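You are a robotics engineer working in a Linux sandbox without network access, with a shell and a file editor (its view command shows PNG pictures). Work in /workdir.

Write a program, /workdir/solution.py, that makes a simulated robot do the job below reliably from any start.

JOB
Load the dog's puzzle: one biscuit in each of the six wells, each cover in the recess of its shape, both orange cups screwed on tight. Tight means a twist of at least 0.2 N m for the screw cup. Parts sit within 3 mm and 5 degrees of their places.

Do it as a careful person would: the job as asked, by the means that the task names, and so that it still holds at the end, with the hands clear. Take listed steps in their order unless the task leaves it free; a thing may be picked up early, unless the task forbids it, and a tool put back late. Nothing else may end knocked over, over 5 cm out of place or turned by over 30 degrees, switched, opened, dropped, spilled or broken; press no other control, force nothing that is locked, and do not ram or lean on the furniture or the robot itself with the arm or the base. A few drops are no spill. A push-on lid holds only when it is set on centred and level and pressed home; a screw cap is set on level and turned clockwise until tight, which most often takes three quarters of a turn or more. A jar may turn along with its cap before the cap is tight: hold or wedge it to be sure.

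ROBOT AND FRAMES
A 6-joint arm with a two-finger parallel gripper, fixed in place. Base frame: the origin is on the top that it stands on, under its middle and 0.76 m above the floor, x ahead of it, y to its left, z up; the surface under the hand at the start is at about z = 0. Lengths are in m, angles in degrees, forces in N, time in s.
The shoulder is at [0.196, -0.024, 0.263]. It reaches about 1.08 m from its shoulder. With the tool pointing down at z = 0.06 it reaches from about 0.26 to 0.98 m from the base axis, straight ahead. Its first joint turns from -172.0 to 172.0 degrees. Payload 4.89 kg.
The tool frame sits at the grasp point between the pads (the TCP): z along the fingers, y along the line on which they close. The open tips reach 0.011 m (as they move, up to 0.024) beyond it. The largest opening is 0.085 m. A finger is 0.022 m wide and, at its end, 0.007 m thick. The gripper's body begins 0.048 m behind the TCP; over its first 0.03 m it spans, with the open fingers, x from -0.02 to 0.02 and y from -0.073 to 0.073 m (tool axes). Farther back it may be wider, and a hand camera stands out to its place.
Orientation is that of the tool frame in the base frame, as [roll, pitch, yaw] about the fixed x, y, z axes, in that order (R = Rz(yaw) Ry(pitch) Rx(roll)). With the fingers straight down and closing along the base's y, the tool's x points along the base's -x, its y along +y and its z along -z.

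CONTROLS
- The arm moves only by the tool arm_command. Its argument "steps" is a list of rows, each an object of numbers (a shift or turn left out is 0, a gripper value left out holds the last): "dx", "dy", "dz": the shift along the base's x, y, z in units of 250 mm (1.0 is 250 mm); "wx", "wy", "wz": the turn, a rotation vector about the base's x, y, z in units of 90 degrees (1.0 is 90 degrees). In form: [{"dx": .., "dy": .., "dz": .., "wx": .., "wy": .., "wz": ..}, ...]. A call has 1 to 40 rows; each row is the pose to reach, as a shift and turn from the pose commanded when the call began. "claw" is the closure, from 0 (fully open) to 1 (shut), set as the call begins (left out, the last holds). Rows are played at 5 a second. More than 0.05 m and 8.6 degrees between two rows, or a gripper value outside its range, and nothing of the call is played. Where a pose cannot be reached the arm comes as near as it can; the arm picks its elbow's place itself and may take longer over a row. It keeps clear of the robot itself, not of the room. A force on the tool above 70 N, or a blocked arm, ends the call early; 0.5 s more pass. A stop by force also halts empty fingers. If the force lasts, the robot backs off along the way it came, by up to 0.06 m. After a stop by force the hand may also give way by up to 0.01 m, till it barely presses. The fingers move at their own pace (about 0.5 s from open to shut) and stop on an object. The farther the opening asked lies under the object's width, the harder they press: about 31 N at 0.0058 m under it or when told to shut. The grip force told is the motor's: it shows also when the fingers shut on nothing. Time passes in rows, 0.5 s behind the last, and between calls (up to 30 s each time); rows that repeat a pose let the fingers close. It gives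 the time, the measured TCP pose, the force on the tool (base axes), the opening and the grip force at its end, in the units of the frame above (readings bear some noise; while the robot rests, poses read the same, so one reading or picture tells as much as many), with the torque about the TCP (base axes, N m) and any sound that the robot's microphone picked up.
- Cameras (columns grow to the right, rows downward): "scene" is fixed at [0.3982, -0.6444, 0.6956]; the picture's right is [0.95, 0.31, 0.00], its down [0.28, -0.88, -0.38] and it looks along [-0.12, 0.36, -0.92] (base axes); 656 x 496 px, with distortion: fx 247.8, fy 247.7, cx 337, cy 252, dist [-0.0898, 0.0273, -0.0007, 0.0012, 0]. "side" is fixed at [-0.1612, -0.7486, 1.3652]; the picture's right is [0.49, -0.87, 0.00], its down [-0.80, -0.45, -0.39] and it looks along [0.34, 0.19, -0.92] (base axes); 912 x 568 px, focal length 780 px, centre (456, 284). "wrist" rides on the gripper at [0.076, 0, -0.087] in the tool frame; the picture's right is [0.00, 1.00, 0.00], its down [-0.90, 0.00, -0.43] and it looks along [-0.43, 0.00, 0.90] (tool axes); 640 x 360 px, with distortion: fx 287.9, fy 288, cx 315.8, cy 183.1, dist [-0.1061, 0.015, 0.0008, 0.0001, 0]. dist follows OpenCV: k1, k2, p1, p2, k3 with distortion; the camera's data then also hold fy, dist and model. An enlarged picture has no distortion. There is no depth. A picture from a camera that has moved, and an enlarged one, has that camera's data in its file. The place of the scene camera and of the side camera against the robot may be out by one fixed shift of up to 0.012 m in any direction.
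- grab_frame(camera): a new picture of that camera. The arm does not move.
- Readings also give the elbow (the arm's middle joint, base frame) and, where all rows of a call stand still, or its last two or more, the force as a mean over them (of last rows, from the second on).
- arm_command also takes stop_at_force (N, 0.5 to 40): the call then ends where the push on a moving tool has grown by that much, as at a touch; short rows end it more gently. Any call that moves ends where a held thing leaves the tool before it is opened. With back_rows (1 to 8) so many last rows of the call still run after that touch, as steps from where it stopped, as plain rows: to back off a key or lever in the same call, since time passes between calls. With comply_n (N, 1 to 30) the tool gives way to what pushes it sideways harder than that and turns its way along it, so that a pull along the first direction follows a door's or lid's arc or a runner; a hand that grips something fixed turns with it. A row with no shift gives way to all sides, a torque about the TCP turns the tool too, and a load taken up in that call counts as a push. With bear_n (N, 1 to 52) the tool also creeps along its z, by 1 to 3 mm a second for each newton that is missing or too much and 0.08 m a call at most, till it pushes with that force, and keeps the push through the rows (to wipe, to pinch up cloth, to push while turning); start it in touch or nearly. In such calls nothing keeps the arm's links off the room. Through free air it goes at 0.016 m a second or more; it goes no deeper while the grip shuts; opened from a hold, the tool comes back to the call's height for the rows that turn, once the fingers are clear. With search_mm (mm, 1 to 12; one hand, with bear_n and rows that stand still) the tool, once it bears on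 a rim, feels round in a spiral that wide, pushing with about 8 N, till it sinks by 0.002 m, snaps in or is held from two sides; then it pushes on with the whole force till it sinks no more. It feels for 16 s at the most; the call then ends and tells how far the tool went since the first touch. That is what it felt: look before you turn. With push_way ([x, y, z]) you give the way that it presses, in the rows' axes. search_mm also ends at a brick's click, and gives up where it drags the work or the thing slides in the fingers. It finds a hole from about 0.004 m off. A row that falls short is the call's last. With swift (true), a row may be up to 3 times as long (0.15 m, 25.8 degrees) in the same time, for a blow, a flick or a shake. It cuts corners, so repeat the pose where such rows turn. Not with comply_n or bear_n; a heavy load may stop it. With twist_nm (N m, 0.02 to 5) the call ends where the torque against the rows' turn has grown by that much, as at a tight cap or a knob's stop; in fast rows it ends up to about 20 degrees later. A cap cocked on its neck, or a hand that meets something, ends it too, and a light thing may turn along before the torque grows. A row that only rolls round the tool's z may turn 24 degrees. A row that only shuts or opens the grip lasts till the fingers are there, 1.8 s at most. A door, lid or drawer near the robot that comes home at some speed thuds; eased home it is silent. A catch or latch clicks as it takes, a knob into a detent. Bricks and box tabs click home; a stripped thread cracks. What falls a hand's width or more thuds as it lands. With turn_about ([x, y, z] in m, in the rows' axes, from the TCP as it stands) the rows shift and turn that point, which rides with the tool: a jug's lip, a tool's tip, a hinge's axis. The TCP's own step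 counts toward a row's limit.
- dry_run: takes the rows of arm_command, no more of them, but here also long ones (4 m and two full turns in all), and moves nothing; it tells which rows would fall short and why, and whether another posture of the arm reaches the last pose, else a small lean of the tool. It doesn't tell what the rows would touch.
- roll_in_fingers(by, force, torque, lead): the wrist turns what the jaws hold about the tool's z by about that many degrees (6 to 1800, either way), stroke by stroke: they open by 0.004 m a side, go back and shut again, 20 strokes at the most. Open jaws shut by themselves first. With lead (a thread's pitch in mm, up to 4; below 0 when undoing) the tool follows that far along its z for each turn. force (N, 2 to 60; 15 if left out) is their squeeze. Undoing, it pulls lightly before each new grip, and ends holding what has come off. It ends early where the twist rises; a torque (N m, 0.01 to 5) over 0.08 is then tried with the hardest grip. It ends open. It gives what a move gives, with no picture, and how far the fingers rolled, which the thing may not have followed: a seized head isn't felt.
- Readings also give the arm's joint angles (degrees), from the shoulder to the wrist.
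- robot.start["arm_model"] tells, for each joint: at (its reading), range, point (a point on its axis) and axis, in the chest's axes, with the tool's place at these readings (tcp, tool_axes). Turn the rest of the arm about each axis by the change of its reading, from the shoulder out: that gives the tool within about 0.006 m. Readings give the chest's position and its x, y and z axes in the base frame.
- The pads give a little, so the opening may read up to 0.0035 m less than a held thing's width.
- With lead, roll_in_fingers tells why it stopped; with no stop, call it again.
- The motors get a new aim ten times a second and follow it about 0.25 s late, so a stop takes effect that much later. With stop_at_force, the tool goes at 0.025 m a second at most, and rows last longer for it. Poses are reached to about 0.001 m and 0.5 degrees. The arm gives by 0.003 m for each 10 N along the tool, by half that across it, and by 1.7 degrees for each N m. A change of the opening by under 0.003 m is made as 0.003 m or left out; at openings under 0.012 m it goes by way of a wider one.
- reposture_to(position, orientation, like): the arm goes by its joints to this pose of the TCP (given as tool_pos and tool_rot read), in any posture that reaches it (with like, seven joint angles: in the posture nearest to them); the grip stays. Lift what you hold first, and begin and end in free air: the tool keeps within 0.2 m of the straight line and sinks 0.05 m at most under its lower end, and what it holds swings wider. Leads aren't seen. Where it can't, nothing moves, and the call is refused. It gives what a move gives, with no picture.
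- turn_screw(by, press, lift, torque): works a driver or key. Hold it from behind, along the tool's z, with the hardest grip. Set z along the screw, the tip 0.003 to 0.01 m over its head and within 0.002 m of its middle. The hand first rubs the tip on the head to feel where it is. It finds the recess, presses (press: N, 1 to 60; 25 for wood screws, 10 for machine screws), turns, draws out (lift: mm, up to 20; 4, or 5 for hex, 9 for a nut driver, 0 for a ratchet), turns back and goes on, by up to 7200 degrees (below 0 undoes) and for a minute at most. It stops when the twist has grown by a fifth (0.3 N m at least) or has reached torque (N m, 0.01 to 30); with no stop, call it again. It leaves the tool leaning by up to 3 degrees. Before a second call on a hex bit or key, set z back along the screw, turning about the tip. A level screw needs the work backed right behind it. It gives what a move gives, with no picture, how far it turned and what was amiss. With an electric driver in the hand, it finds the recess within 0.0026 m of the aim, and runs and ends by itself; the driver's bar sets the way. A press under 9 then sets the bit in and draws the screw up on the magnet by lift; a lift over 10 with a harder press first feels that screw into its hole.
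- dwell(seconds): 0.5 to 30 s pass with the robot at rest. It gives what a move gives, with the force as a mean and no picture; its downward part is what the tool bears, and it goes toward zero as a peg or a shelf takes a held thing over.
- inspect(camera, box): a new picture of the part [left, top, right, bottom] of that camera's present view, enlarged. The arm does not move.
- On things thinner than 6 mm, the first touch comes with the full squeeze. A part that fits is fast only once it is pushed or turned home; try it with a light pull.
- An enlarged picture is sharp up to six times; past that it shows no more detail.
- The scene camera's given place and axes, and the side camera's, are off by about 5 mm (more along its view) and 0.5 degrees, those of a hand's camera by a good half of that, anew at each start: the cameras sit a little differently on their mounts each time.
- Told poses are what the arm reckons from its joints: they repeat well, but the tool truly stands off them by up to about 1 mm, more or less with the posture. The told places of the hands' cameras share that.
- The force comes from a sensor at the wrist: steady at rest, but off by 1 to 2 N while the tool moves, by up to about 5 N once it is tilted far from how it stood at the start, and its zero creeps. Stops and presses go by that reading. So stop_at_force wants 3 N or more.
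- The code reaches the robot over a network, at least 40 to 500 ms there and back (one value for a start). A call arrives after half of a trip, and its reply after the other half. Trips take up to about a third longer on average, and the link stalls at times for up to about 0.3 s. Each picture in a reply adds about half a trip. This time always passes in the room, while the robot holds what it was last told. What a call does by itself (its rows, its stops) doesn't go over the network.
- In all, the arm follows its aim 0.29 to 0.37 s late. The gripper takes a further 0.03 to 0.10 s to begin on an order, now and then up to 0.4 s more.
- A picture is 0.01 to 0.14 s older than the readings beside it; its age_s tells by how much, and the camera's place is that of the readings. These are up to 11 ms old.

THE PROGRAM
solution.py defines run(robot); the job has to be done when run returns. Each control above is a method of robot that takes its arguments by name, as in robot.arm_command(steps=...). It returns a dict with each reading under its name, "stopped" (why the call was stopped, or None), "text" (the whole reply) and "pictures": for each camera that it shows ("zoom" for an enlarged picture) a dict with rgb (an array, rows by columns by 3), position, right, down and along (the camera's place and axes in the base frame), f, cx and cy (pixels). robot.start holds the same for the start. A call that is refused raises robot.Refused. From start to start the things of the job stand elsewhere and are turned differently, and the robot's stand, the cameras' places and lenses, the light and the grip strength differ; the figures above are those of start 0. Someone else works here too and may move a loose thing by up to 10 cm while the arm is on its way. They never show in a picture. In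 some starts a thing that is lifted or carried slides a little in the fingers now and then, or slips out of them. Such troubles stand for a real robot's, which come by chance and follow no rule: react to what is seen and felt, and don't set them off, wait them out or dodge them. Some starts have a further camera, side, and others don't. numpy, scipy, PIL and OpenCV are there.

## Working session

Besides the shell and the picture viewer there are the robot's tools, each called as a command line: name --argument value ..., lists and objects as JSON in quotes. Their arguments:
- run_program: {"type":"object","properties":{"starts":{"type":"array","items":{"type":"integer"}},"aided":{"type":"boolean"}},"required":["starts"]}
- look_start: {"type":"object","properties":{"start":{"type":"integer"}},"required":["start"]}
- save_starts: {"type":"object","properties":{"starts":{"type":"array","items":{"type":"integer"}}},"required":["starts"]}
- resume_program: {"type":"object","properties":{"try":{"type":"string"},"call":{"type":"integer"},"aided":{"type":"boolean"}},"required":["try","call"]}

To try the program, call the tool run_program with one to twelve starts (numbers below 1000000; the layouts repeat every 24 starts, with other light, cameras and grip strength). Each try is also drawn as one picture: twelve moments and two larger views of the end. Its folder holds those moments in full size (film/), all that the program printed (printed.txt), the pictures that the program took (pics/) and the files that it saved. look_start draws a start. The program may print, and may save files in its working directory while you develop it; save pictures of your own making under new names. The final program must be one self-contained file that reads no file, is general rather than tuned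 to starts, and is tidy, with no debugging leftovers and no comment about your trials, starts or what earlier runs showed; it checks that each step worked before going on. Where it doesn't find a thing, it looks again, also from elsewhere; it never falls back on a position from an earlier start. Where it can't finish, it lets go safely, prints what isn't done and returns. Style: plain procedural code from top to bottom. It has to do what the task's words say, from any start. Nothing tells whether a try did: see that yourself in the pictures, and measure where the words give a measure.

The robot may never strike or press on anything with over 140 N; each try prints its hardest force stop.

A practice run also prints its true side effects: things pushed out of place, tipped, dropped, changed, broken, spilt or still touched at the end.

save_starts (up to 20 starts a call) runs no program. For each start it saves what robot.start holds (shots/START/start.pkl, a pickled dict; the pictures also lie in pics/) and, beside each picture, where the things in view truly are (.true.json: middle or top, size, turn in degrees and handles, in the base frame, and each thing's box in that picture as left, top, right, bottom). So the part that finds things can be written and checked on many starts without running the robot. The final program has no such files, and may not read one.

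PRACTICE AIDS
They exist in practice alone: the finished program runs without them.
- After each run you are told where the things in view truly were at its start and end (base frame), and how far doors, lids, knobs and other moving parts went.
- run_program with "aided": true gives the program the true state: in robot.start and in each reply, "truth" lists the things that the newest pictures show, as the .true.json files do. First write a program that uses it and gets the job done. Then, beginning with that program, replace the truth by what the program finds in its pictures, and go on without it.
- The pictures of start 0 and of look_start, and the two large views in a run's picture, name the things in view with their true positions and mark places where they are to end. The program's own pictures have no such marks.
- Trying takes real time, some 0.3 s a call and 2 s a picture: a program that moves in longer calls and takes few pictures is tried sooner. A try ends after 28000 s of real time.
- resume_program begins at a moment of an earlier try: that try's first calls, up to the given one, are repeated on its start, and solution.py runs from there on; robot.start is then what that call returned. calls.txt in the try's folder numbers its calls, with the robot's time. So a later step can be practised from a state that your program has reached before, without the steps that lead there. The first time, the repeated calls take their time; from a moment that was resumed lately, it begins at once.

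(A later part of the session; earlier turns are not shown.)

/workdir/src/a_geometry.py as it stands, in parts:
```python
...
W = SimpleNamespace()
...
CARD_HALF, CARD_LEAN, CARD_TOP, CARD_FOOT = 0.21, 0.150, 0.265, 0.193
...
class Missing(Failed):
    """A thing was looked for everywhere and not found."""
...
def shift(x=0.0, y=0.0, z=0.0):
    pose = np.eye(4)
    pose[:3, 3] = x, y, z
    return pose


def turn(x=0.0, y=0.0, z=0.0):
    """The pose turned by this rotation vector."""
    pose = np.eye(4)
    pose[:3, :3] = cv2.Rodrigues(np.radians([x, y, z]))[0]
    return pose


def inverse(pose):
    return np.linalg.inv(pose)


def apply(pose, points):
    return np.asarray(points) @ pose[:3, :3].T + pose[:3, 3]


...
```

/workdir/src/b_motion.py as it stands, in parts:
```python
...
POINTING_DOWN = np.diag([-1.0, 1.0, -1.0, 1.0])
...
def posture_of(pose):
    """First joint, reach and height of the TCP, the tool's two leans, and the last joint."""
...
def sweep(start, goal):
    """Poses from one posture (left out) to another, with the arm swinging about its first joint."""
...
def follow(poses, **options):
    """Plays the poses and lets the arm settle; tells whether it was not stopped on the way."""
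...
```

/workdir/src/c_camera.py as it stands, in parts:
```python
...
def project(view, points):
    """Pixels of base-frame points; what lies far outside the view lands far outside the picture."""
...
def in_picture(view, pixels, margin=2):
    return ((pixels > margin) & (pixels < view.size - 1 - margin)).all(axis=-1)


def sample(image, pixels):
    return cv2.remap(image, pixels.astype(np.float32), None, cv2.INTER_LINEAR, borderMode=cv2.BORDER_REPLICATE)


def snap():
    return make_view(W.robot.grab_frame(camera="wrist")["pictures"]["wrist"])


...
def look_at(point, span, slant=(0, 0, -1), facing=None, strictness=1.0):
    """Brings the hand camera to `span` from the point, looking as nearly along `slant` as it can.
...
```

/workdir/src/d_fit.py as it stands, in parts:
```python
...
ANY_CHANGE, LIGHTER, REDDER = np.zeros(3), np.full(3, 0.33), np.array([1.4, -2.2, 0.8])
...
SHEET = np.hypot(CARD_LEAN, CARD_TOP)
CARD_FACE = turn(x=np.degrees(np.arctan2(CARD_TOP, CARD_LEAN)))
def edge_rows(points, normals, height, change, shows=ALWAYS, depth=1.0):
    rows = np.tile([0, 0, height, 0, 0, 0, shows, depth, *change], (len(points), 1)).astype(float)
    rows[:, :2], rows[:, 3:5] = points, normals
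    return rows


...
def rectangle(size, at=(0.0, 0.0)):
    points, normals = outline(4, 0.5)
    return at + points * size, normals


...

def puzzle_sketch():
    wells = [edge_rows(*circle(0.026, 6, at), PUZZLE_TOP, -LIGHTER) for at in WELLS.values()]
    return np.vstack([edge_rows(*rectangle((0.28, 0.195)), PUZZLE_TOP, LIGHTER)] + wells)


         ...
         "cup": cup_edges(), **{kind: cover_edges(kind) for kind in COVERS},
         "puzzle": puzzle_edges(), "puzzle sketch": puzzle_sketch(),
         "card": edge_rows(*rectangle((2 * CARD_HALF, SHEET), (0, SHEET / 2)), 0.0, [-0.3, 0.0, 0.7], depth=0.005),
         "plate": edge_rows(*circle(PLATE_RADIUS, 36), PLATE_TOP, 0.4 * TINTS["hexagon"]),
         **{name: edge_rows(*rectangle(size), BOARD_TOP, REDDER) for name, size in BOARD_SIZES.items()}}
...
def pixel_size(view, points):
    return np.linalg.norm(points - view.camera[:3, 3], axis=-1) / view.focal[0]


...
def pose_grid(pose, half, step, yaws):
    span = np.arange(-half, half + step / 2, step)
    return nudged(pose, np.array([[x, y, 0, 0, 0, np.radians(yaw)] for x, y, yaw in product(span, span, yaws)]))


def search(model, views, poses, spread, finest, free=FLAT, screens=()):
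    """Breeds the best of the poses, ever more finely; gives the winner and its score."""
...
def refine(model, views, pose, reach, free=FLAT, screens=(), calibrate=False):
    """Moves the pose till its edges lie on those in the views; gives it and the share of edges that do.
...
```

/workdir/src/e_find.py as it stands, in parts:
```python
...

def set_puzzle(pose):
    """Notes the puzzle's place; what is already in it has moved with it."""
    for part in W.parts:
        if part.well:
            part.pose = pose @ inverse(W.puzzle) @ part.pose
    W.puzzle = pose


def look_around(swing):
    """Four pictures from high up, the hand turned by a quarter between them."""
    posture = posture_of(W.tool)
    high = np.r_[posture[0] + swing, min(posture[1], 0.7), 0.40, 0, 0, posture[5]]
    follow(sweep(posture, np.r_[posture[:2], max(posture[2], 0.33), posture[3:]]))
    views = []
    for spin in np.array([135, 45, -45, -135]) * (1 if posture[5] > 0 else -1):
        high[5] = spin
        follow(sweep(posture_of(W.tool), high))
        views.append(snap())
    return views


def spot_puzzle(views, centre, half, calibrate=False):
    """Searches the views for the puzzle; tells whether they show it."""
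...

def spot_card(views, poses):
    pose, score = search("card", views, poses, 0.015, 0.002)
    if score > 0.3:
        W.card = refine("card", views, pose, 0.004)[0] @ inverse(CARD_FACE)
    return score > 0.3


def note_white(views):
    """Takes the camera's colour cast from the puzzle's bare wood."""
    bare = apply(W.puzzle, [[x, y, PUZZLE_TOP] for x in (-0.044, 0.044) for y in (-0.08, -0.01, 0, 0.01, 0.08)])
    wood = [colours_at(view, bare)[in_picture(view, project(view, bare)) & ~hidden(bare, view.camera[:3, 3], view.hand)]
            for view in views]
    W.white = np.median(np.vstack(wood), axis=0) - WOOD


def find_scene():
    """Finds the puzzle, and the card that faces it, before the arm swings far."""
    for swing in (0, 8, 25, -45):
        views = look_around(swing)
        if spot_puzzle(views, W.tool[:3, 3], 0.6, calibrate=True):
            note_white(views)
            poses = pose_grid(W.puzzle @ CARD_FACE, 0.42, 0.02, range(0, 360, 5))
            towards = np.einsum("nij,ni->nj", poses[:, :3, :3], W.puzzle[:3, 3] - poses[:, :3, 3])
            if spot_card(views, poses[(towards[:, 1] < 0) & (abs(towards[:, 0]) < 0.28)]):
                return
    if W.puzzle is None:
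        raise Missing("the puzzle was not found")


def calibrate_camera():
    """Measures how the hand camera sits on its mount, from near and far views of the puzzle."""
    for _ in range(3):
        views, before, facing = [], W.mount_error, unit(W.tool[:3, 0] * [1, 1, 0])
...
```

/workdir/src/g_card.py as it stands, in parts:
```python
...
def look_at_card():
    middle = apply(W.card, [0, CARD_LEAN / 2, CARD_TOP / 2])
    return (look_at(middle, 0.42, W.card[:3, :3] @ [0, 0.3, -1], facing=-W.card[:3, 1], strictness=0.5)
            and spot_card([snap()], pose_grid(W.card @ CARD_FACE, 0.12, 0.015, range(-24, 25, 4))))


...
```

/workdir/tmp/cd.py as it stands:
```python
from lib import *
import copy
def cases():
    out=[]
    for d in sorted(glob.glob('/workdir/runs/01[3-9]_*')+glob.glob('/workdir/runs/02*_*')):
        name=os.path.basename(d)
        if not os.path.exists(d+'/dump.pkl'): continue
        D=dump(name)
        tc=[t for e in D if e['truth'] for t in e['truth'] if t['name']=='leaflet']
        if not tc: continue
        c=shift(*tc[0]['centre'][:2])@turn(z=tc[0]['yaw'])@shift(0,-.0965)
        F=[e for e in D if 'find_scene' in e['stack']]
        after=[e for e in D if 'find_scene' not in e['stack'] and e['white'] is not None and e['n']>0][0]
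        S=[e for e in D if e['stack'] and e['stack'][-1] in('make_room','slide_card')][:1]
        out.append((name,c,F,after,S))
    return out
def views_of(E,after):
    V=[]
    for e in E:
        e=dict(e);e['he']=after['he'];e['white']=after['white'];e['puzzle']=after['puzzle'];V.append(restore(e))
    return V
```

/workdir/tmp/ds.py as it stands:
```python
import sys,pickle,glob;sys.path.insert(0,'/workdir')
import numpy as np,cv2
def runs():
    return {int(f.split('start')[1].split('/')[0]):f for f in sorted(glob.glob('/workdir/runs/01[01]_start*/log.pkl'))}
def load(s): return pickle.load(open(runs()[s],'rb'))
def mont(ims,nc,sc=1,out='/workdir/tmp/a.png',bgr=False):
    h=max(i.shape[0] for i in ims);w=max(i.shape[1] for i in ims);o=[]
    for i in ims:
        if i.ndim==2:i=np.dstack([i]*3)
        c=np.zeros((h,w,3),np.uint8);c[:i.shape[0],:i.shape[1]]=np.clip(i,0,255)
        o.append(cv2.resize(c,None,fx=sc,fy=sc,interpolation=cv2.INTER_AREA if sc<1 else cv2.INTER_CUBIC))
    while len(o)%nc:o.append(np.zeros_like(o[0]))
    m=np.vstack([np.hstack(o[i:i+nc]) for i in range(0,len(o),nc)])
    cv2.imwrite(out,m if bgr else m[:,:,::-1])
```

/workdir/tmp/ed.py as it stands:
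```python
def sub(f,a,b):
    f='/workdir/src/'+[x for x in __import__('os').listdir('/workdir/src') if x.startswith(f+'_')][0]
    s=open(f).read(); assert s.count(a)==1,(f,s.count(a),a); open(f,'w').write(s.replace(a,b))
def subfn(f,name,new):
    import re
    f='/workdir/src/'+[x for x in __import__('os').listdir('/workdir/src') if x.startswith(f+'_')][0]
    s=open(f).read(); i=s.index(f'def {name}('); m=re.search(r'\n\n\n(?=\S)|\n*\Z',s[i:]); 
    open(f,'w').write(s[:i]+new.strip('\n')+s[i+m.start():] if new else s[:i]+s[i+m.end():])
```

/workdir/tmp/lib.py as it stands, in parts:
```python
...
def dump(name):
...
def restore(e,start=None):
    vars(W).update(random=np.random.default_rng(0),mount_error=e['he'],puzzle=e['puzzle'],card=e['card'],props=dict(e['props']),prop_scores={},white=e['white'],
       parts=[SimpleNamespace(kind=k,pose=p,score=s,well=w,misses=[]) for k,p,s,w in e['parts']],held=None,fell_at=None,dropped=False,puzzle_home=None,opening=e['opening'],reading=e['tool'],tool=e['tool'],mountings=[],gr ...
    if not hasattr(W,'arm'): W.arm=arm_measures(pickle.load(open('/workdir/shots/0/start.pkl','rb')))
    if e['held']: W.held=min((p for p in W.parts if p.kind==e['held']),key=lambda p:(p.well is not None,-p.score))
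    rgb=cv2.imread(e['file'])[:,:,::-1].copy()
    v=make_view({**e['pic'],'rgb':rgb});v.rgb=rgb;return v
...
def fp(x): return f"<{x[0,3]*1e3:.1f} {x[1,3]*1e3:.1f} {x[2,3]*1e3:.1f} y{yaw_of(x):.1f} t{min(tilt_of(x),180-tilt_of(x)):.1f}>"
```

```bash
cd /workdir; sed -n '100,141p;211,262p;320,362p' runs/015_start53/log.txt | cut -c1-190
```

```text
    refine biscuit (<248.1 -82.7 9.4 y37.9 t2.4>,0.9032)
    refine biscuit (<248.3 -83.1 10.0 y38.1 t0.0>,0.9032)
   measure_part True
   approach (waist,<253.9 -78.8 38.5 y-141.9 t32.0>) [-27.    0.2   0.   14.8 -28.7 -61.3]
   feel_to False goal <253.9 -78.8 38.5 y-141.9 t32.0> at <253.9 -78.8 38.5 y-141.9 t32.0> F [0.1, 0.6, 0.2]
   set_opening 0.0130 -> 0.0128 5.2N
   set_opening 0.0070 -> 0.012 22.2N
  [130s #80] line_up fn
    refine biscuit (<-9.6 0.7 27.9 y179.5 t32.0>,0.625)
    refine biscuit (<-11.5 0.0 30.0 y-177.9 t34.3>,0.5938)
    refine biscuit (<-11.3 0.0 29.9 y-178.2 t33.8>,0.5938)
    refine biscuit (<-11.5 0.0 30.1 y-177.8 t34.2>,0.5938)
    refine biscuit (<-11.0 0.0 29.3 y-178.9 t34.2>,0.625)
   check_grip grip <-9.6 0.7 27.9 y179.5 t32.0> 0.012 TRUE bone biscuit d[-1.1 -0.5 -0.4] tilt 13 yaw -25.0 est <217.2 -488.9 67.5 y-24.4 t11.6>
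    refine puzzle (<256.7 -507.5 0.2 y155.0 t0.0>,0.8554)
    refine puzzle (<256.7 -507.5 -0.5 y155.0 t0.0>,0.8554)
   -> line_up <218.2 -490.3 64.1 y155.0 t20.0>
  feel_to True goal <218.2 -490.3 64.1 y155.0 t20.0> at <218.3 -490.9 70.8 y155.2 t19.9> F [0.9, 0.2, 0.6]
  set_opening 0.0320 -> 0.032 0.2N
  [144s #88] take biscuit
   [144s #88] survey [ 218.2 -490.    41.3] 0.2
    look_at True [-84.4   0.6   0.1  14.7  -3.2 -11.9]
    note_parts bis(219,-486 0.47) cup(313,-741 0.81) rou(298,-824 0.77) squ(202,-807 0.75) hex(403,-924 0.71) bis(327,-104 0.70) bis(226,-152 0.66) bis(327,-263 0.62) bis(225,-232 0.50)
    -> survey True
    search biscuit (v92) (<218.0 -485.8 35.8 y155.5 t20.4>,0.47)
    refine biscuit (<218.3 -486.0 35.8 y155.3 t19.8>,0.8235)
   measure_part True
   approach (ends,<216.2 -491.7 62.1 y65.3 t3.9>) [-87.8   0.5   0.1   3.9   0.8  26.8]
    search biscuit (v92,v95) (<218.0 -485.8 36.9 y155.2 t20.3>,0.3676)
    refine biscuit (<217.4 -487.7 36.3 y154.5 t10.4>,0.8548)
   measure_part True
   approach (waist,<216.3 -492.9 65.2 y-25.5 t10.4>) [-88.5   0.5   0.1  10.2   2.3 117. ]
   feel_to False goal <216.3 -492.9 65.2 y-25.5 t10.4> at <216.3 -492.9 65.2 y-25.5 t10.4> F [-0.1, -0.5, -0.1]
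   set_opening 0.0130 -> 0.0176 23.1N
  [165s #100] line_up fn
    refine biscuit (<-0.6 0.3 29.4 y-179.7 t0.0>,0.5965)
    refine biscuit (<-4.2 0.0 33.3 y179.9 t0.3>,0.7407)
    refine biscuit (<-4.8 0.0 33.9 y180.0 t0.8>,0.7308)
    refine biscuit (<-4.7 0.0 33.7 y-180.0 t0.8>,0.7308)
    refine biscuit (<-9.3 0.0 25.0 y177.6 t47.4>,0.3455)
   check_grip grip <-4.2 0.0 33.3 y179.9 t0.3> 0.0176 TRUE bone biscuit d[ 3.3 -2.4  5.3] tilt 6 yaw -25.0 est <234.7 -546.6 63.7 y155.3 t0.8>
    refine puzzle (<256.4 -507.5 -0.5 y154.9 t0.0>,0.8481)
   check_grip grip <-9.2 0.8 27.9 y-1.1 t32.0> 0.012 TRUE bone biscuit d[-1.1 -1.3 -1.2] tilt 12 yaw -25.0 est <298.3 -526.2 67.3 y155.9 t12.0>
    refine puzzle (<256.5 -507.4 -0.2 y155.0 t0.0>,0.8261)
    refine puzzle (<256.6 -507.5 0.1 y155.0 t0.0>,0.8235)
   -> line_up <298.1 -527.7 64.6 y155.0 t20.0>
  feel_to True goal <298.1 -527.7 64.6 y155.0 t20.0> at <297.5 -528.6 70.7 y155.0 t20.0> F [0.9, -0.2, 0.4]
  set_opening 0.0320 -> 0.032 0.1N
  [251s #159] take biscuit
   [251s #159] survey [ 297.  -527.4   41.3] 0.2
    look_at True [-77.    0.6   0.1  14.7  -2.9 -10.8]
    note_parts bis(293,-530 0.53) cup(313,-741 0.81) rou(298,-824 0.77) squ(202,-807 0.75) hex(403,-924 0.71) bis(327,-263 0.62) bis(225,-231 0.52)
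    -> survey True
    search biscuit (v163) (<294.1 -531.1 35.6 y156.3 t23.5>,0.4825)
    refine biscuit (<294.4 -531.4 35.9 y156.1 t23.6>,0.8235)
   measure_part True
   approach (ends,<296.2 -525.1 62.6 y66.1 t1.9>) [-80.    0.6   0.1  -0.7   1.8  33.9]
    search biscuit (v163,v166) (<294.1 -531.0 37.3 y155.3 t23.2>,0.3684)
    refine biscuit (<294.1 -531.3 37.0 y155.9 t23.9>,0.7097)
   measure_part True
   approach (ends,<296.9 -525.2 63.7 y65.9 t0.1>) [-79.2   0.6   0.1   0.1   0.1  34.9]
   feel_to False goal <296.9 -525.2 63.7 y65.9 t0.1> at <296.9 -525.2 63.7 y65.9 t0.1> F [-0.7, -0.7, 0.3]
   set_opening 0.0340 -> 0.0384 22.2N
  [270s #171] line_up fn
    refine biscuit (<-6.6 0.2 26.7 y-87.2 t24.0>,0.3091)
    refine biscuit (<-7.9 0.0 35.1 y-89.1 t2.1>,0.7857)
    refine biscuit (<-8.8 0.0 36.1 y-89.8 t0.9>,0.7818)
    refine biscuit (<-10.7 0.0 38.2 y-90.7 t1.1>,0.7333)
    refine biscuit (<-8.7 0.0 36.0 y-89.8 t1.0>,0.7778)
   check_grip grip <-7.9 0.0 35.1 y-89.1 t2.1> 0.0384 TRUE bone biscuit d[2.1 3.9 8.6] tilt 10 yaw -25.0 est <295.2 -526.8 59.5 y154.3 t11.3>
    refine puzzle (<256.7 -508.1 0.1 y155.1 t0.0>,0.8974)
    refine puzzle (<256.6 -508.1 -0.2 y155.1 t0.0>,0.8966)
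    refine biscuit (<-7.8 0.3 35.1 y-89.0 t2.1>,0.7895)
    refine biscuit (<-7.4 0.0 34.5 y-89.2 t2.1>,0.7857)
    refine biscuit (<-7.8 0.0 35.0 y-89.0 t2.1>,0.7857)
    refine biscuit (<-6.4 0.0 33.3 y-89.2 t2.5>,0.7818)
    refine biscuit (<-7.8 0.0 35.0 y-88.7 t2.5>,0.7895)
   check_grip grip <-7.8 0.3 35.1 y-89.0 t2.1> 0.0384 TRUE bone biscuit d[1.8 4.8 6.9] tilt 0 yaw -25.0 est <297.1 -526.6 68.1 y153.9 t2.2>
    refine puzzle (<256.3 -507.9 -0.2 y155.1 t0.0>,0.9024)
    refine puzzle (<256.4 -507.9 -0.0 y155.1 t0.0>,0.9024)
   -> line_up <299.2 -519.0 70.1 y65.1 t0.0>
  feel_to False goal <299.2 -519.0 70.1 y65.1 t0.0> at <299.2 -519.0 70.1 y65.1 t0.0> F [-0.8, -0.2, -0.4]
  set_opening 0.0530 -> 0.0532 0.1N
  [282s #183] take biscuit
   [282s #183] survey [ 296.2 -526.3   35. ] 0.2
    look_at True [-90.1   0.5   0.1   6.3  13.6  64.9]
    note_parts bis(299,-525 0.51) cup(313,-741 0.81) rou(298,-824 0.77) squ(202,-807 0.75) hex(403,-924 0.71) bis(327,-263 0.62) bis(225,-231 0.52)
    -> survey True
    search biscuit (v187) (<297.3 -524.5 31.7 y157.3 t17.2>,0.4816)
    refine biscuit (<296.8 -524.2 30.5 y157.6 t17.2>,0.8088)
   measure_part True
    FAILED approach there is no clear way to take the biscuit
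 [285s #187] load_biscuit pentagon
  [285s #187] take biscuit
   check_grip grip <-9.0 0.6 27.9 y-179.9 t32.0> 0.0112 TRUE bone biscuit d[-0.1 -0.9 -0.9] tilt 12 yaw -175.0 est <297.4 -525.0 68.1 y5.1 t12.2>
    refine puzzle (<256.3 -507.1 -0.3 y155.0 t0.0>,0.8681)
    refine puzzle (<256.4 -507.2 0.2 y155.0 t0.0>,0.8681)
   -> line_up <298.7 -526.2 64.6 y-175.0 t20.0>
  feel_to True goal <298.7 -526.2 64.6 y-175.0 t20.0> at <298.4 -527.6 81.6 y-174.9 t20.3> F [-0.3, -0.8, 2.1]
  set_opening 0.0320 -> 0.0324 0.0N
  [357s #233] take biscuit
   [357s #233] survey [ 297.1 -527.1   52.3] 0.2
    look_at True [-67.8   0.6   0.1  -0.5 -15.  -92.1]
    note_parts bis(295,-530 0.49) cup(313,-741 0.81) rou(298,-824 0.77) squ(202,-807 0.75) hex(403,-924 0.71)
    -> survey True
    search biscuit (v237) (<295.5 -520.2 42.4 y5.1 t24.8>,0.4199)
    refine biscuit (<295.4 -519.9 49.9 y5.0 t27.0>,0.8088)
   measure_part True
   approach (waist,<296.1 -531.9 73.4 y-175.0 t27.0>) [-80.6   0.6   0.1  26.9   2.7 -86.4]
    search biscuit (v237,v240) (<295.1 -519.7 49.4 y5.1 t29.0>,0.348)
    refine biscuit (<295.6 -520.1 49.0 y4.9 t26.1>,0.7177)
   measure_part True
   approach (waist,<295.7 -531.7 72.7 y-175.1 t26.1>) [-81.1   0.6   0.1  25.9   3.9 -87.4]
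   feel_to False goal <295.7 -531.7 72.7 y-175.1 t26.1> at <295.7 -531.7 72.7 y-175.1 t26.1> F [0.5, -0.5, -0.8]
   set_opening 0.0130 -> 0.0192 29.7N
  [374s #245] line_up fn
    refine biscuit (<1.0 0.2 26.4 y179.4 t0.0>,0.4)
    refine biscuit (<0.8 -0.0 27.5 y-179.0 t4.6>,0.4194)
    refine biscuit (<8.5 -0.0 29.3 y-178.7 t13.1>,0.283)
    refine biscuit (<-7.8 -0.0 29.9 y175.9 t32.2>,0.38)
    refine biscuit (<-17.3 -0.0 26.3 y-173.6 t52.0>,0.2812)
   check_grip grip <1.0 0.2 26.4 y179.4 t0.0> 0.0188 TRUE bone biscuit d[ 0.7 -0.4  1.3] tilt 27 yaw -175.0 est <274.3 -465.6 67.7 y5.8 t0.0>
    refine puzzle (<256.7 -507.4 0.2 y155.1 t0.0>,0.8617)
    refine puzzle (<256.8 -507.4 -0.0 y155.0 t0.0>,0.8617)
   -> line_up <276.8 -466.8 67.8 y-175.0 t0.0>
  feel_to False goal <276.8 -466.8 67.8 y-175.0 t0.0> at <276.8 -466.8 67.8 y-175.0 t0.0> F [-1.2, -0.3, 0.6]
  set_opening 0.0248 -> 0.0248 0.1N
   look_at True [-67.5   0.5   0.1  -0.6 -15.  -92.4]
    refine puzzle (<256.7 -507.6 -0.0 y155.0 t0.0>,0.88)
    refine puzzle (<256.7 -507.7 -0.2 y155.0 t0.0>,0.88)
   search sunk biscuit (v257) (<276.2 -465.6 8.8 y-163.4 t0.0>,0.1735)
   refine sunk biscuit (<276.1 -465.9 8.8 y-162.5 t0.0>,0.3676)
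   [387s #257] survey [ 275.7 -466.9    8.8] 0.2
    look_at True [-67.5   0.5   0.1  -0.6 -15.  -92.4]
    note_parts bis(299,-513 0.51) cup(313,-741 0.81) rou(298,-824 0.77) squ(202,-807 0.75) hex(403,-924 0.71)
    -> survey True
  holds_biscuit near neck True
```

```bash
cd /workdir; grep -nE 'search biscuit \(v[0-9]+\) \(<(79|80|81)[0-9]\.[0-9] -2[2-6]' runs/015_start74/log.txt | cut -c1-120; cd tmp; python - <<'E'
from lib import *
D=dump('015_start74'); ims=[]
for e in D:
    if e['n']>140 and 'file' in e and e['stack'] and e['stack'][-1] in('take','survey'):
        v=restore(e); p=project(v,np.array([.81,-.248,.016]))
        if in_picture(v,p,20) and pixel_size(v,np.array([.81,-.248,.016]))<0.0009:
            h=int(0.04/pixel_size(v,np.array([.81,-.248,.016])))
            im=cv2.getRectSubPix(v.rgb,(2*h,2*h),tuple(map(float,p))); im=cv2.resize(im,(300,300),interpolation=cv2.INTER_CUBIC)
            cv2.putText(im,str(e['n']),(5,25),0,0.8,(255,255,0),2); ims.append(im)
D=dump('015_start53')
for e in D:
    if e['n'] in (257,112,92,95,163,166): 
        v=restore(e); im=v.rgb; h,w=im.shape[:2]; ims.append(cv2.resize(im[:,(w-h)//2:(w+h)//2],(300,300)))
mont(ims[-18:],6)
E
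```

```text
295:    search biscuit (v240) (<802.5 -222.9 -0.5 y29.1 t11.1>,0.445)
371:    search biscuit (v296) (<797.6 -249.2 18.1 y61.5 t18.1>,0.1173)
397:    search biscuit (v314) (<800.8 -242.4 0.4 y63.0 t41.6>,0.1189)
507:    search biscuit (v392) (<799.5 -251.5 12.5 y71.0 t51.7>,0.1169)
```

View /workdir/tmp/a.png

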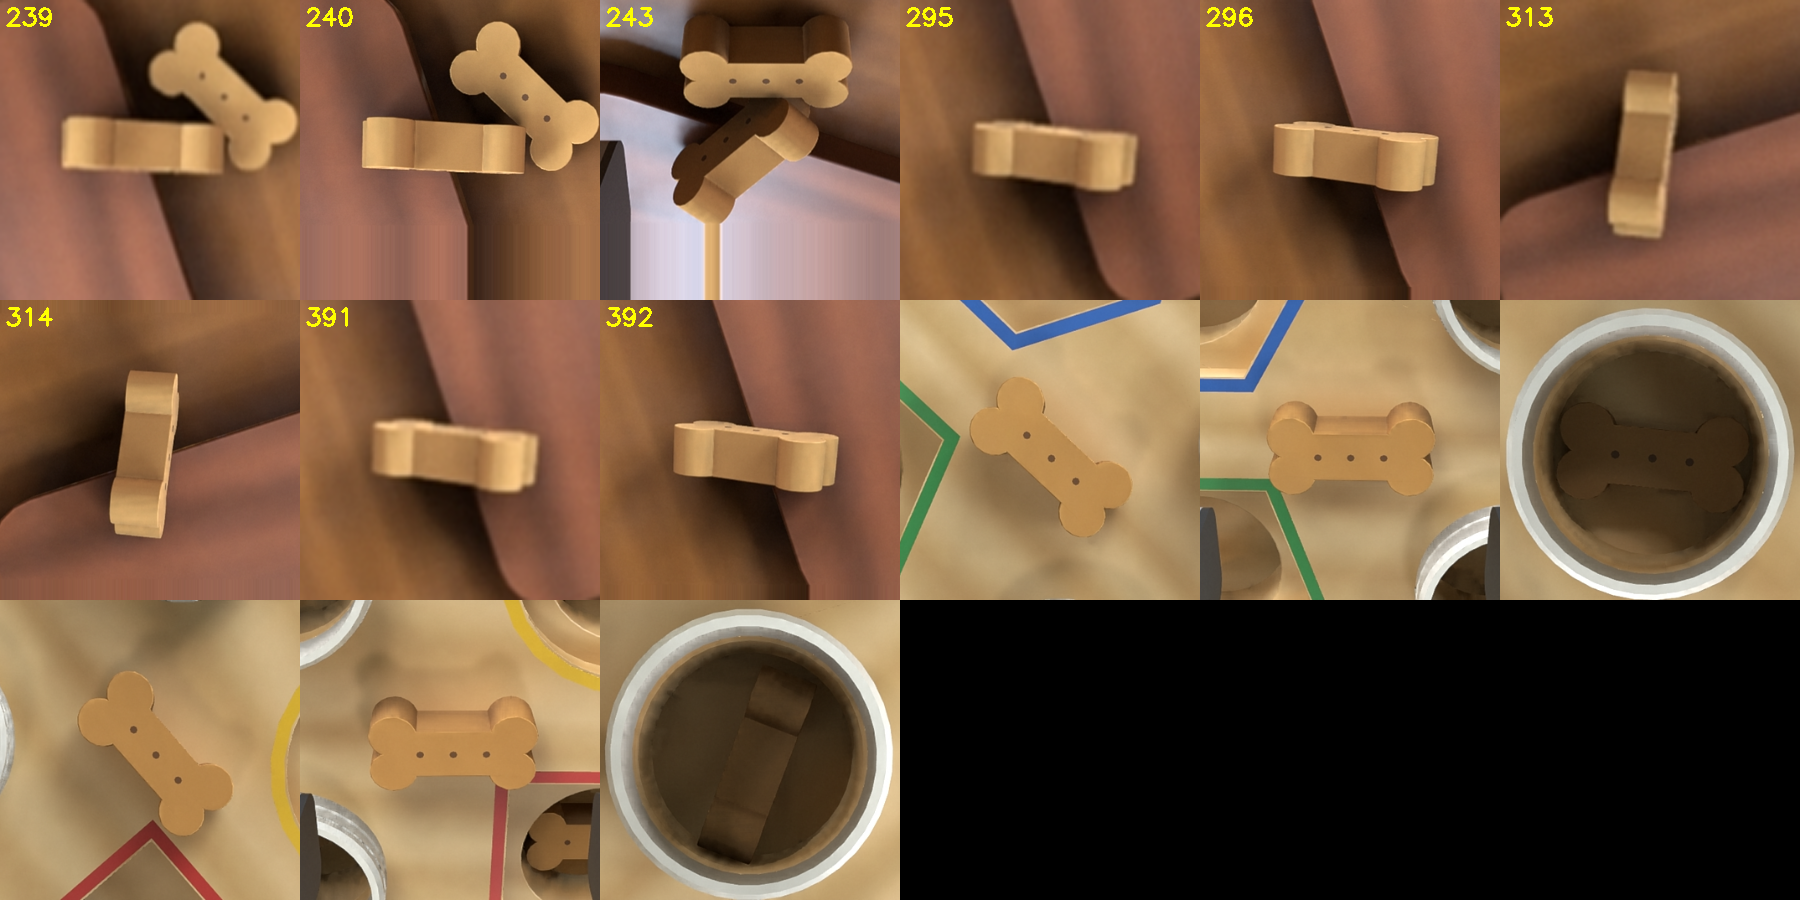

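```bash
cd /workdir; rm -rf src_015; cp -r src src_015; cat tmp/ed.py; cd tmp; cat > e1.py <<'E'
from ed import *
# ---- card model
sub('d','''def puzzle_sketch():''','''def card_edges():
    sheet = edge_rows(*rectangle((2 * CARD_HALF, SHEET), (0, SHEET / 2)), 0.0, 0.6 * LIGHTER, depth=0.004)
    sheet[:, :3], sheet[:, 3:6] = apply(CARD_FACE, sheet[:, :3]), apply(CARD_FACE, sheet[:, 3:6])
    foot = edge_rows(*rectangle((2 * CARD_HALF, CARD_FOOT), (0, CARD_FOOT / 2)), 0.002, 0.6 * LIGHTER)
    return np.vstack([sheet, foot[foot[:, 1] > 0.001]])


def puzzle_sketch():''')
sub('d','''"puzzle sketch": puzzle_sketch(),
         "card": edge_rows(*rectangle((2 * CARD_HALF, SHEET), (0, SHEET / 2)), 0.0, [-0.3, 0.0, 0.7], depth=0.005),
''','''"puzzle sketch": puzzle_sketch(), "card": card_edges(),
''')
subfn('e','look_around','''def look_around(swing, reach):
    """Four pictures from high up, the hand turned by a quarter between them."""
    posture = posture_of(W.tool)
    follow(sweep(posture, np.r_[posture[:2], max(posture[2], 0.33), posture[3:]]))
    views = []
    for spin in np.array([135, 45, -45, -135]) * (1 if posture[5] > 0 else -1):
        follow(sweep(posture_of(W.tool), np.array([swing, np.clip(reach, 0.35, 0.7), 0.40, 0, 0, spin])))
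        views.append(snap())
    return views
''')
subfn('e','spot_card','''def paper_view(view):
    """The view with 1 where it shows the colour of paper and 0 where it does not."""
    red, green, blue = np.moveaxis(view.image - W.white, 2, 0)
    paper = np.exp(-((red - green) ** 2 + (green - blue) ** 2) / 0.09) * np.clip((green + 1.4) / 0.6, 0, 1)
    return SimpleNamespace(**{**vars(view), "image": np.dstack([paper] * 3).astype(np.float32)})


def paper_shares(poses, views):
    """For each pose of the card: how much of it the views show, and in the colour of paper."""
    skin = np.array([[x, share * y, share * z] for x in np.linspace(-0.19, 0.19, 7) for share in (0.15, 0.4, 0.65, 0.9)
                     for y, z in ((CARD_LEAN, CARD_TOP), (CARD_FOOT, 0))])
    points, total, count = skin @ poses[:, :3, :3].transpose(0, 2, 1) + poses[:, None, :3, 3], 0, 0
    for view in views:
        pixels = project(view, points)
        seen = in_picture(view, pixels)
        total, count = total + (sample(view.image, pixels)[..., 0] * seen).sum(axis=1), count + seen.sum(axis=1)
    return total / np.maximum(count, 0.55 * len(skin) * len(views))


def spot_card(views, poses):
    """Searches the views for the card near these poses; tells whether they show it."""
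    views = [paper_view(view) for view in views]
    poses = poses[paper_shares(poses, views) > 0.45]
    if not len(poses):
        return False
    pose, score = search("card", views, poses, 0.015, 0.002)
    seen = score > 0.24 and paper_shares(pose[None], views)[0] > 0.55
    if seen:
        W.card = refine("card", views, pose, 0.004)[0]
    return seen
''')
subfn('e','find_scene','''def find_scene():
    """Finds the puzzle, and the card that faces it, before the arm swings far."""
    swing, reach = posture_of(W.tool)[:2]
    for blind_swing in (20, -40, 70, -100, 0):
        views = look_around(swing, reach)
        if not spot_puzzle(views, W.tool[:3, 3], 0.6, calibrate=True) and W.puzzle is None:
            swing = np.clip(swing + blind_swing, -105, 105)
            continue
        note_white(views)
        poses = pose_grid(W.puzzle, 0.4, 0.025, range(0, 360, 6))
        towards = np.einsum("nij,ni->nj", poses[:, :3, :3], W.puzzle[:3, 3] - poses[:, :3, 3])
        if spot_card(views, poses[(towards[:, 1] < -0.08) & (abs(towards[:, 0]) < 0.28)]):
            return
        swing, reach = (np.array([swing, reach]) + posture_of(W.puzzle @ POINTING_DOWN)[:2]) / 2
    if W.puzzle is None:
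        raise Missing("the puzzle was not found")
''')
sub('e','''            set_puzzle(pose)
            return
        W.mount_error = before''','''            set_puzzle(pose)
            note_white(views)
            return
        W.mount_error = before''')
sub('g','''    middle = apply(W.card, [0, CARD_LEAN / 2, CARD_TOP / 2])
    return (look_at(middle, 0.42, W.card[:3, :3] @ [0, 0.3, -1], facing=-W.card[:3, 1], strictness=0.5)
            and spot_card([snap()], pose_grid(W.card @ CARD_FACE, 0.12, 0.015, range(-24, 25, 4))))''',
'''    """Measures the card anew; it may have stayed behind on its slide, or turned."""
    middle = apply(W.card, [0, CARD_LEAN / 2, CARD_TOP / 2])
    poses = np.array([W.card @ shift(along, back) @ turn(z=yaw) for along, back, yaw
                      in product(np.linspace(-0.14, 0.14, 29), np.linspace(-0.02, 0.02, 5), range(-12, 13, 3))])
    views = [snap() for aside in (-0.25, 0.25)
             if look_at(middle, 0.42, W.card[:3, :3] @ [aside, 0.4, -1], facing=-W.card[:3, 1], strictness=0.7)]
    return bool(views) and spot_card(views, poses)''')
E
python e1.py; cat > t12.py <<'E'
from cd import *
for name,c,F,after,S in cases():
    sets=[F[i:i+4] for i in range(0,len(F),4)]+([S] if S else [])
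    for k,E in enumerate(sets):
        V=views_of(E,after); line_=f'{name} {k} n{len(E)}'
        try: note_white(V)
        except Exception as ex: print('nowhite')
        if len(E)==4:
            poses=pose_grid(W.puzzle,0.40,0.025,range(0,360,6))
            tw=np.einsum("nij,ni->nj",poses[:,:3,:3],W.puzzle[:3,3]-poses[:,:3,3])
            poses=poses[(tw[:,1]<-0.08)&(abs(tw[:,0])<0.28)]
        else:
            poses = np.array([c @ shift(along+.013, back-.004) @ turn(z=yaw+1) for along, back, yaw in product(np.linspace(-0.14, 0.14, 29), np.linspace(-0.02, 0.02, 5), range(-12, 13, 3))])
        W.card=None; t=time.process_time()
        ok=spot_card(V,poses); P=[paper_view(v) for v in V]
        print(line_,ok,fp(inverse(c)@W.card) if ok else '', 'true share %.2f'%paper_shares(c[None],P)[0], 'score %.2f'%search('card',P,c[None],0.004,0.002)[1],'%.1fs'%(time.process_time()-t),flush=True)
E
python t12.py
```

```text
def sub(f,a,b):
    f='/workdir/src/'+[x for x in __import__('os').listdir('/workdir/src') if x.startswith(f+'_')][0]
    s=open(f).read(); assert s.count(a)==1,(f,s.count(a),a); open(f,'w').write(s.replace(a,b))
def subfn(f,name,new):
    import re
    f='/workdir/src/'+[x for x in __import__('os').listdir('/workdir/src') if x.startswith(f+'_')][0]
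    s=open(f).read(); i=s.index(f'def {name}('); m=re.search(r'\n\n\n(?=\S)|\n*\Z',s[i:]); 
    open(f,'w').write(s[:i]+new.strip('\n')+s[i+m.start():] if new else s[:i]+s[i+m.end():])
013_start33 0 n4 True <-2.4 -1.7 0.0 y0.4 t0.0> true share 0.71 score 0.42 1.0s
013_start33 1 n1 True <-1.6 -1.3 0.0 y0.5 t0.0> true share 0.80 score 0.30 0.1s
014_start48 0 n4 True <-3.1 0.6 0.0 y0.1 t0.0> true share 0.67 score 0.39 0.7s
014_start49 0 n4 True <-3.3 -0.4 0.0 y-0.4 t0.0> true share 0.77 score 0.38 0.8s
014_start49 1 n1 True <-2.8 -0.3 0.0 y-0.4 t0.0> true share 0.82 score 0.30 0.1s
014_start50 0 n4 False  true share 0.44 score 0.46 0.5s
014_start51 0 n4 True <-1.6 -1.0 0.0 y-0.1 t0.0> true share 0.70 score 0.41 0.7s
015_start52 0 n4 True <3.0 4.8 0.0 y0.7 t0.0> true share 0.79 score 0.40 0.6s
015_start53 0 n4 True <-2.0 -1.3 0.0 y-0.1 t0.0> true share 0.75 score 0.47 0.7s
015_start54 0 n4 True <3.3 3.5 0.0 y-0.1 t0.0> true share 0.85 score 0.30 0.7s
015_start54 1 n4 True <3.0 3.9 0.0 y-0.1 t0.0> true share 0.81 score 0.29 0.6s
015_start54 2 n4 False  true share 0.44 score 0.47 0.4s
015_start54 3 n4 True <3.2 -1.4 0.0 y0.2 t0.0> true share 0.80 score 0.34 0.7s
015_start54 4 n1 True <1.4 -2.1 0.0 y0.0 t0.0> true share 0.83 score 0.29 0.1s
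015_start58 0 n4 True <0.1 2.6 0.0 y-0.7 t0.0> true share 0.92 score 0.45 0.6s
015_start58 1 n4 True <-0.7 3.3 0.0 y-0.7 t0.0> true share 0.93 score 0.50 0.6s
015_start58 2 n4 False  true share 0.47 score 0.41 0.4s
015_start58 3 n4 True <1.0 -0.2 0.0 y-0.2 t0.0> true share 0.81 score 0.42 0.6s
015_start58 4 n1 True <-3.8 1.4 0.0 y-0.8 t0.0> true share 0.86 score 0.38 0.1s
015_start60 0 n4 True <0.9 -2.2 0.0 y0.5 t0.0> true share 0.64 score 0.39 0.8s
015_start60 1 n1 True <-0.4 -2.1 0.0 y0.4 t0.0> true share 0.77 score 0.33 0.1s
015_start72 0 n4 True <-1.6 -0.8 0.0 y0.1 t0.0> true share 0.72 score 0.44 0.8s
015_start74 0 n4 False  true share 0.13 score 0.07 0.4s
015_start74 1 n4 False  true share 0.10 score -0.01 0.3s
015_start74 2 n4 False  true share 0.05 score 0.07 0.4s
015_start74 3 n4 False  true share 0.25 score 0.25 0.4s
015_start75 0 n4 True <-1.9 -2.0 0.0 y-0.0 t0.0> true share 0.78 score 0.38 0.8s
```

```bash
cd /workdir; wc -l src/*.py; cat build.sh
```

```text
  170 src/a_geometry.py
  264 src/b_motion.py
   73 src/c_camera.py
  223 src/d_fit.py
  306 src/e_find.py
  160 src/f_grasp.py
  121 src/g_card.py
  248 src/h_job.py
   81 src/z_debug.py
 1646 total
#!/bin/sh
# ./build.sh [final]
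cd /workdir; cat src/[a-y]_*.py > solution.py
[ "$1" = final ] || cat src/z_debug.py >> solution.py
python -m pyflakes solution.py 2>/dev/null; python -m py_compile solution.py
```

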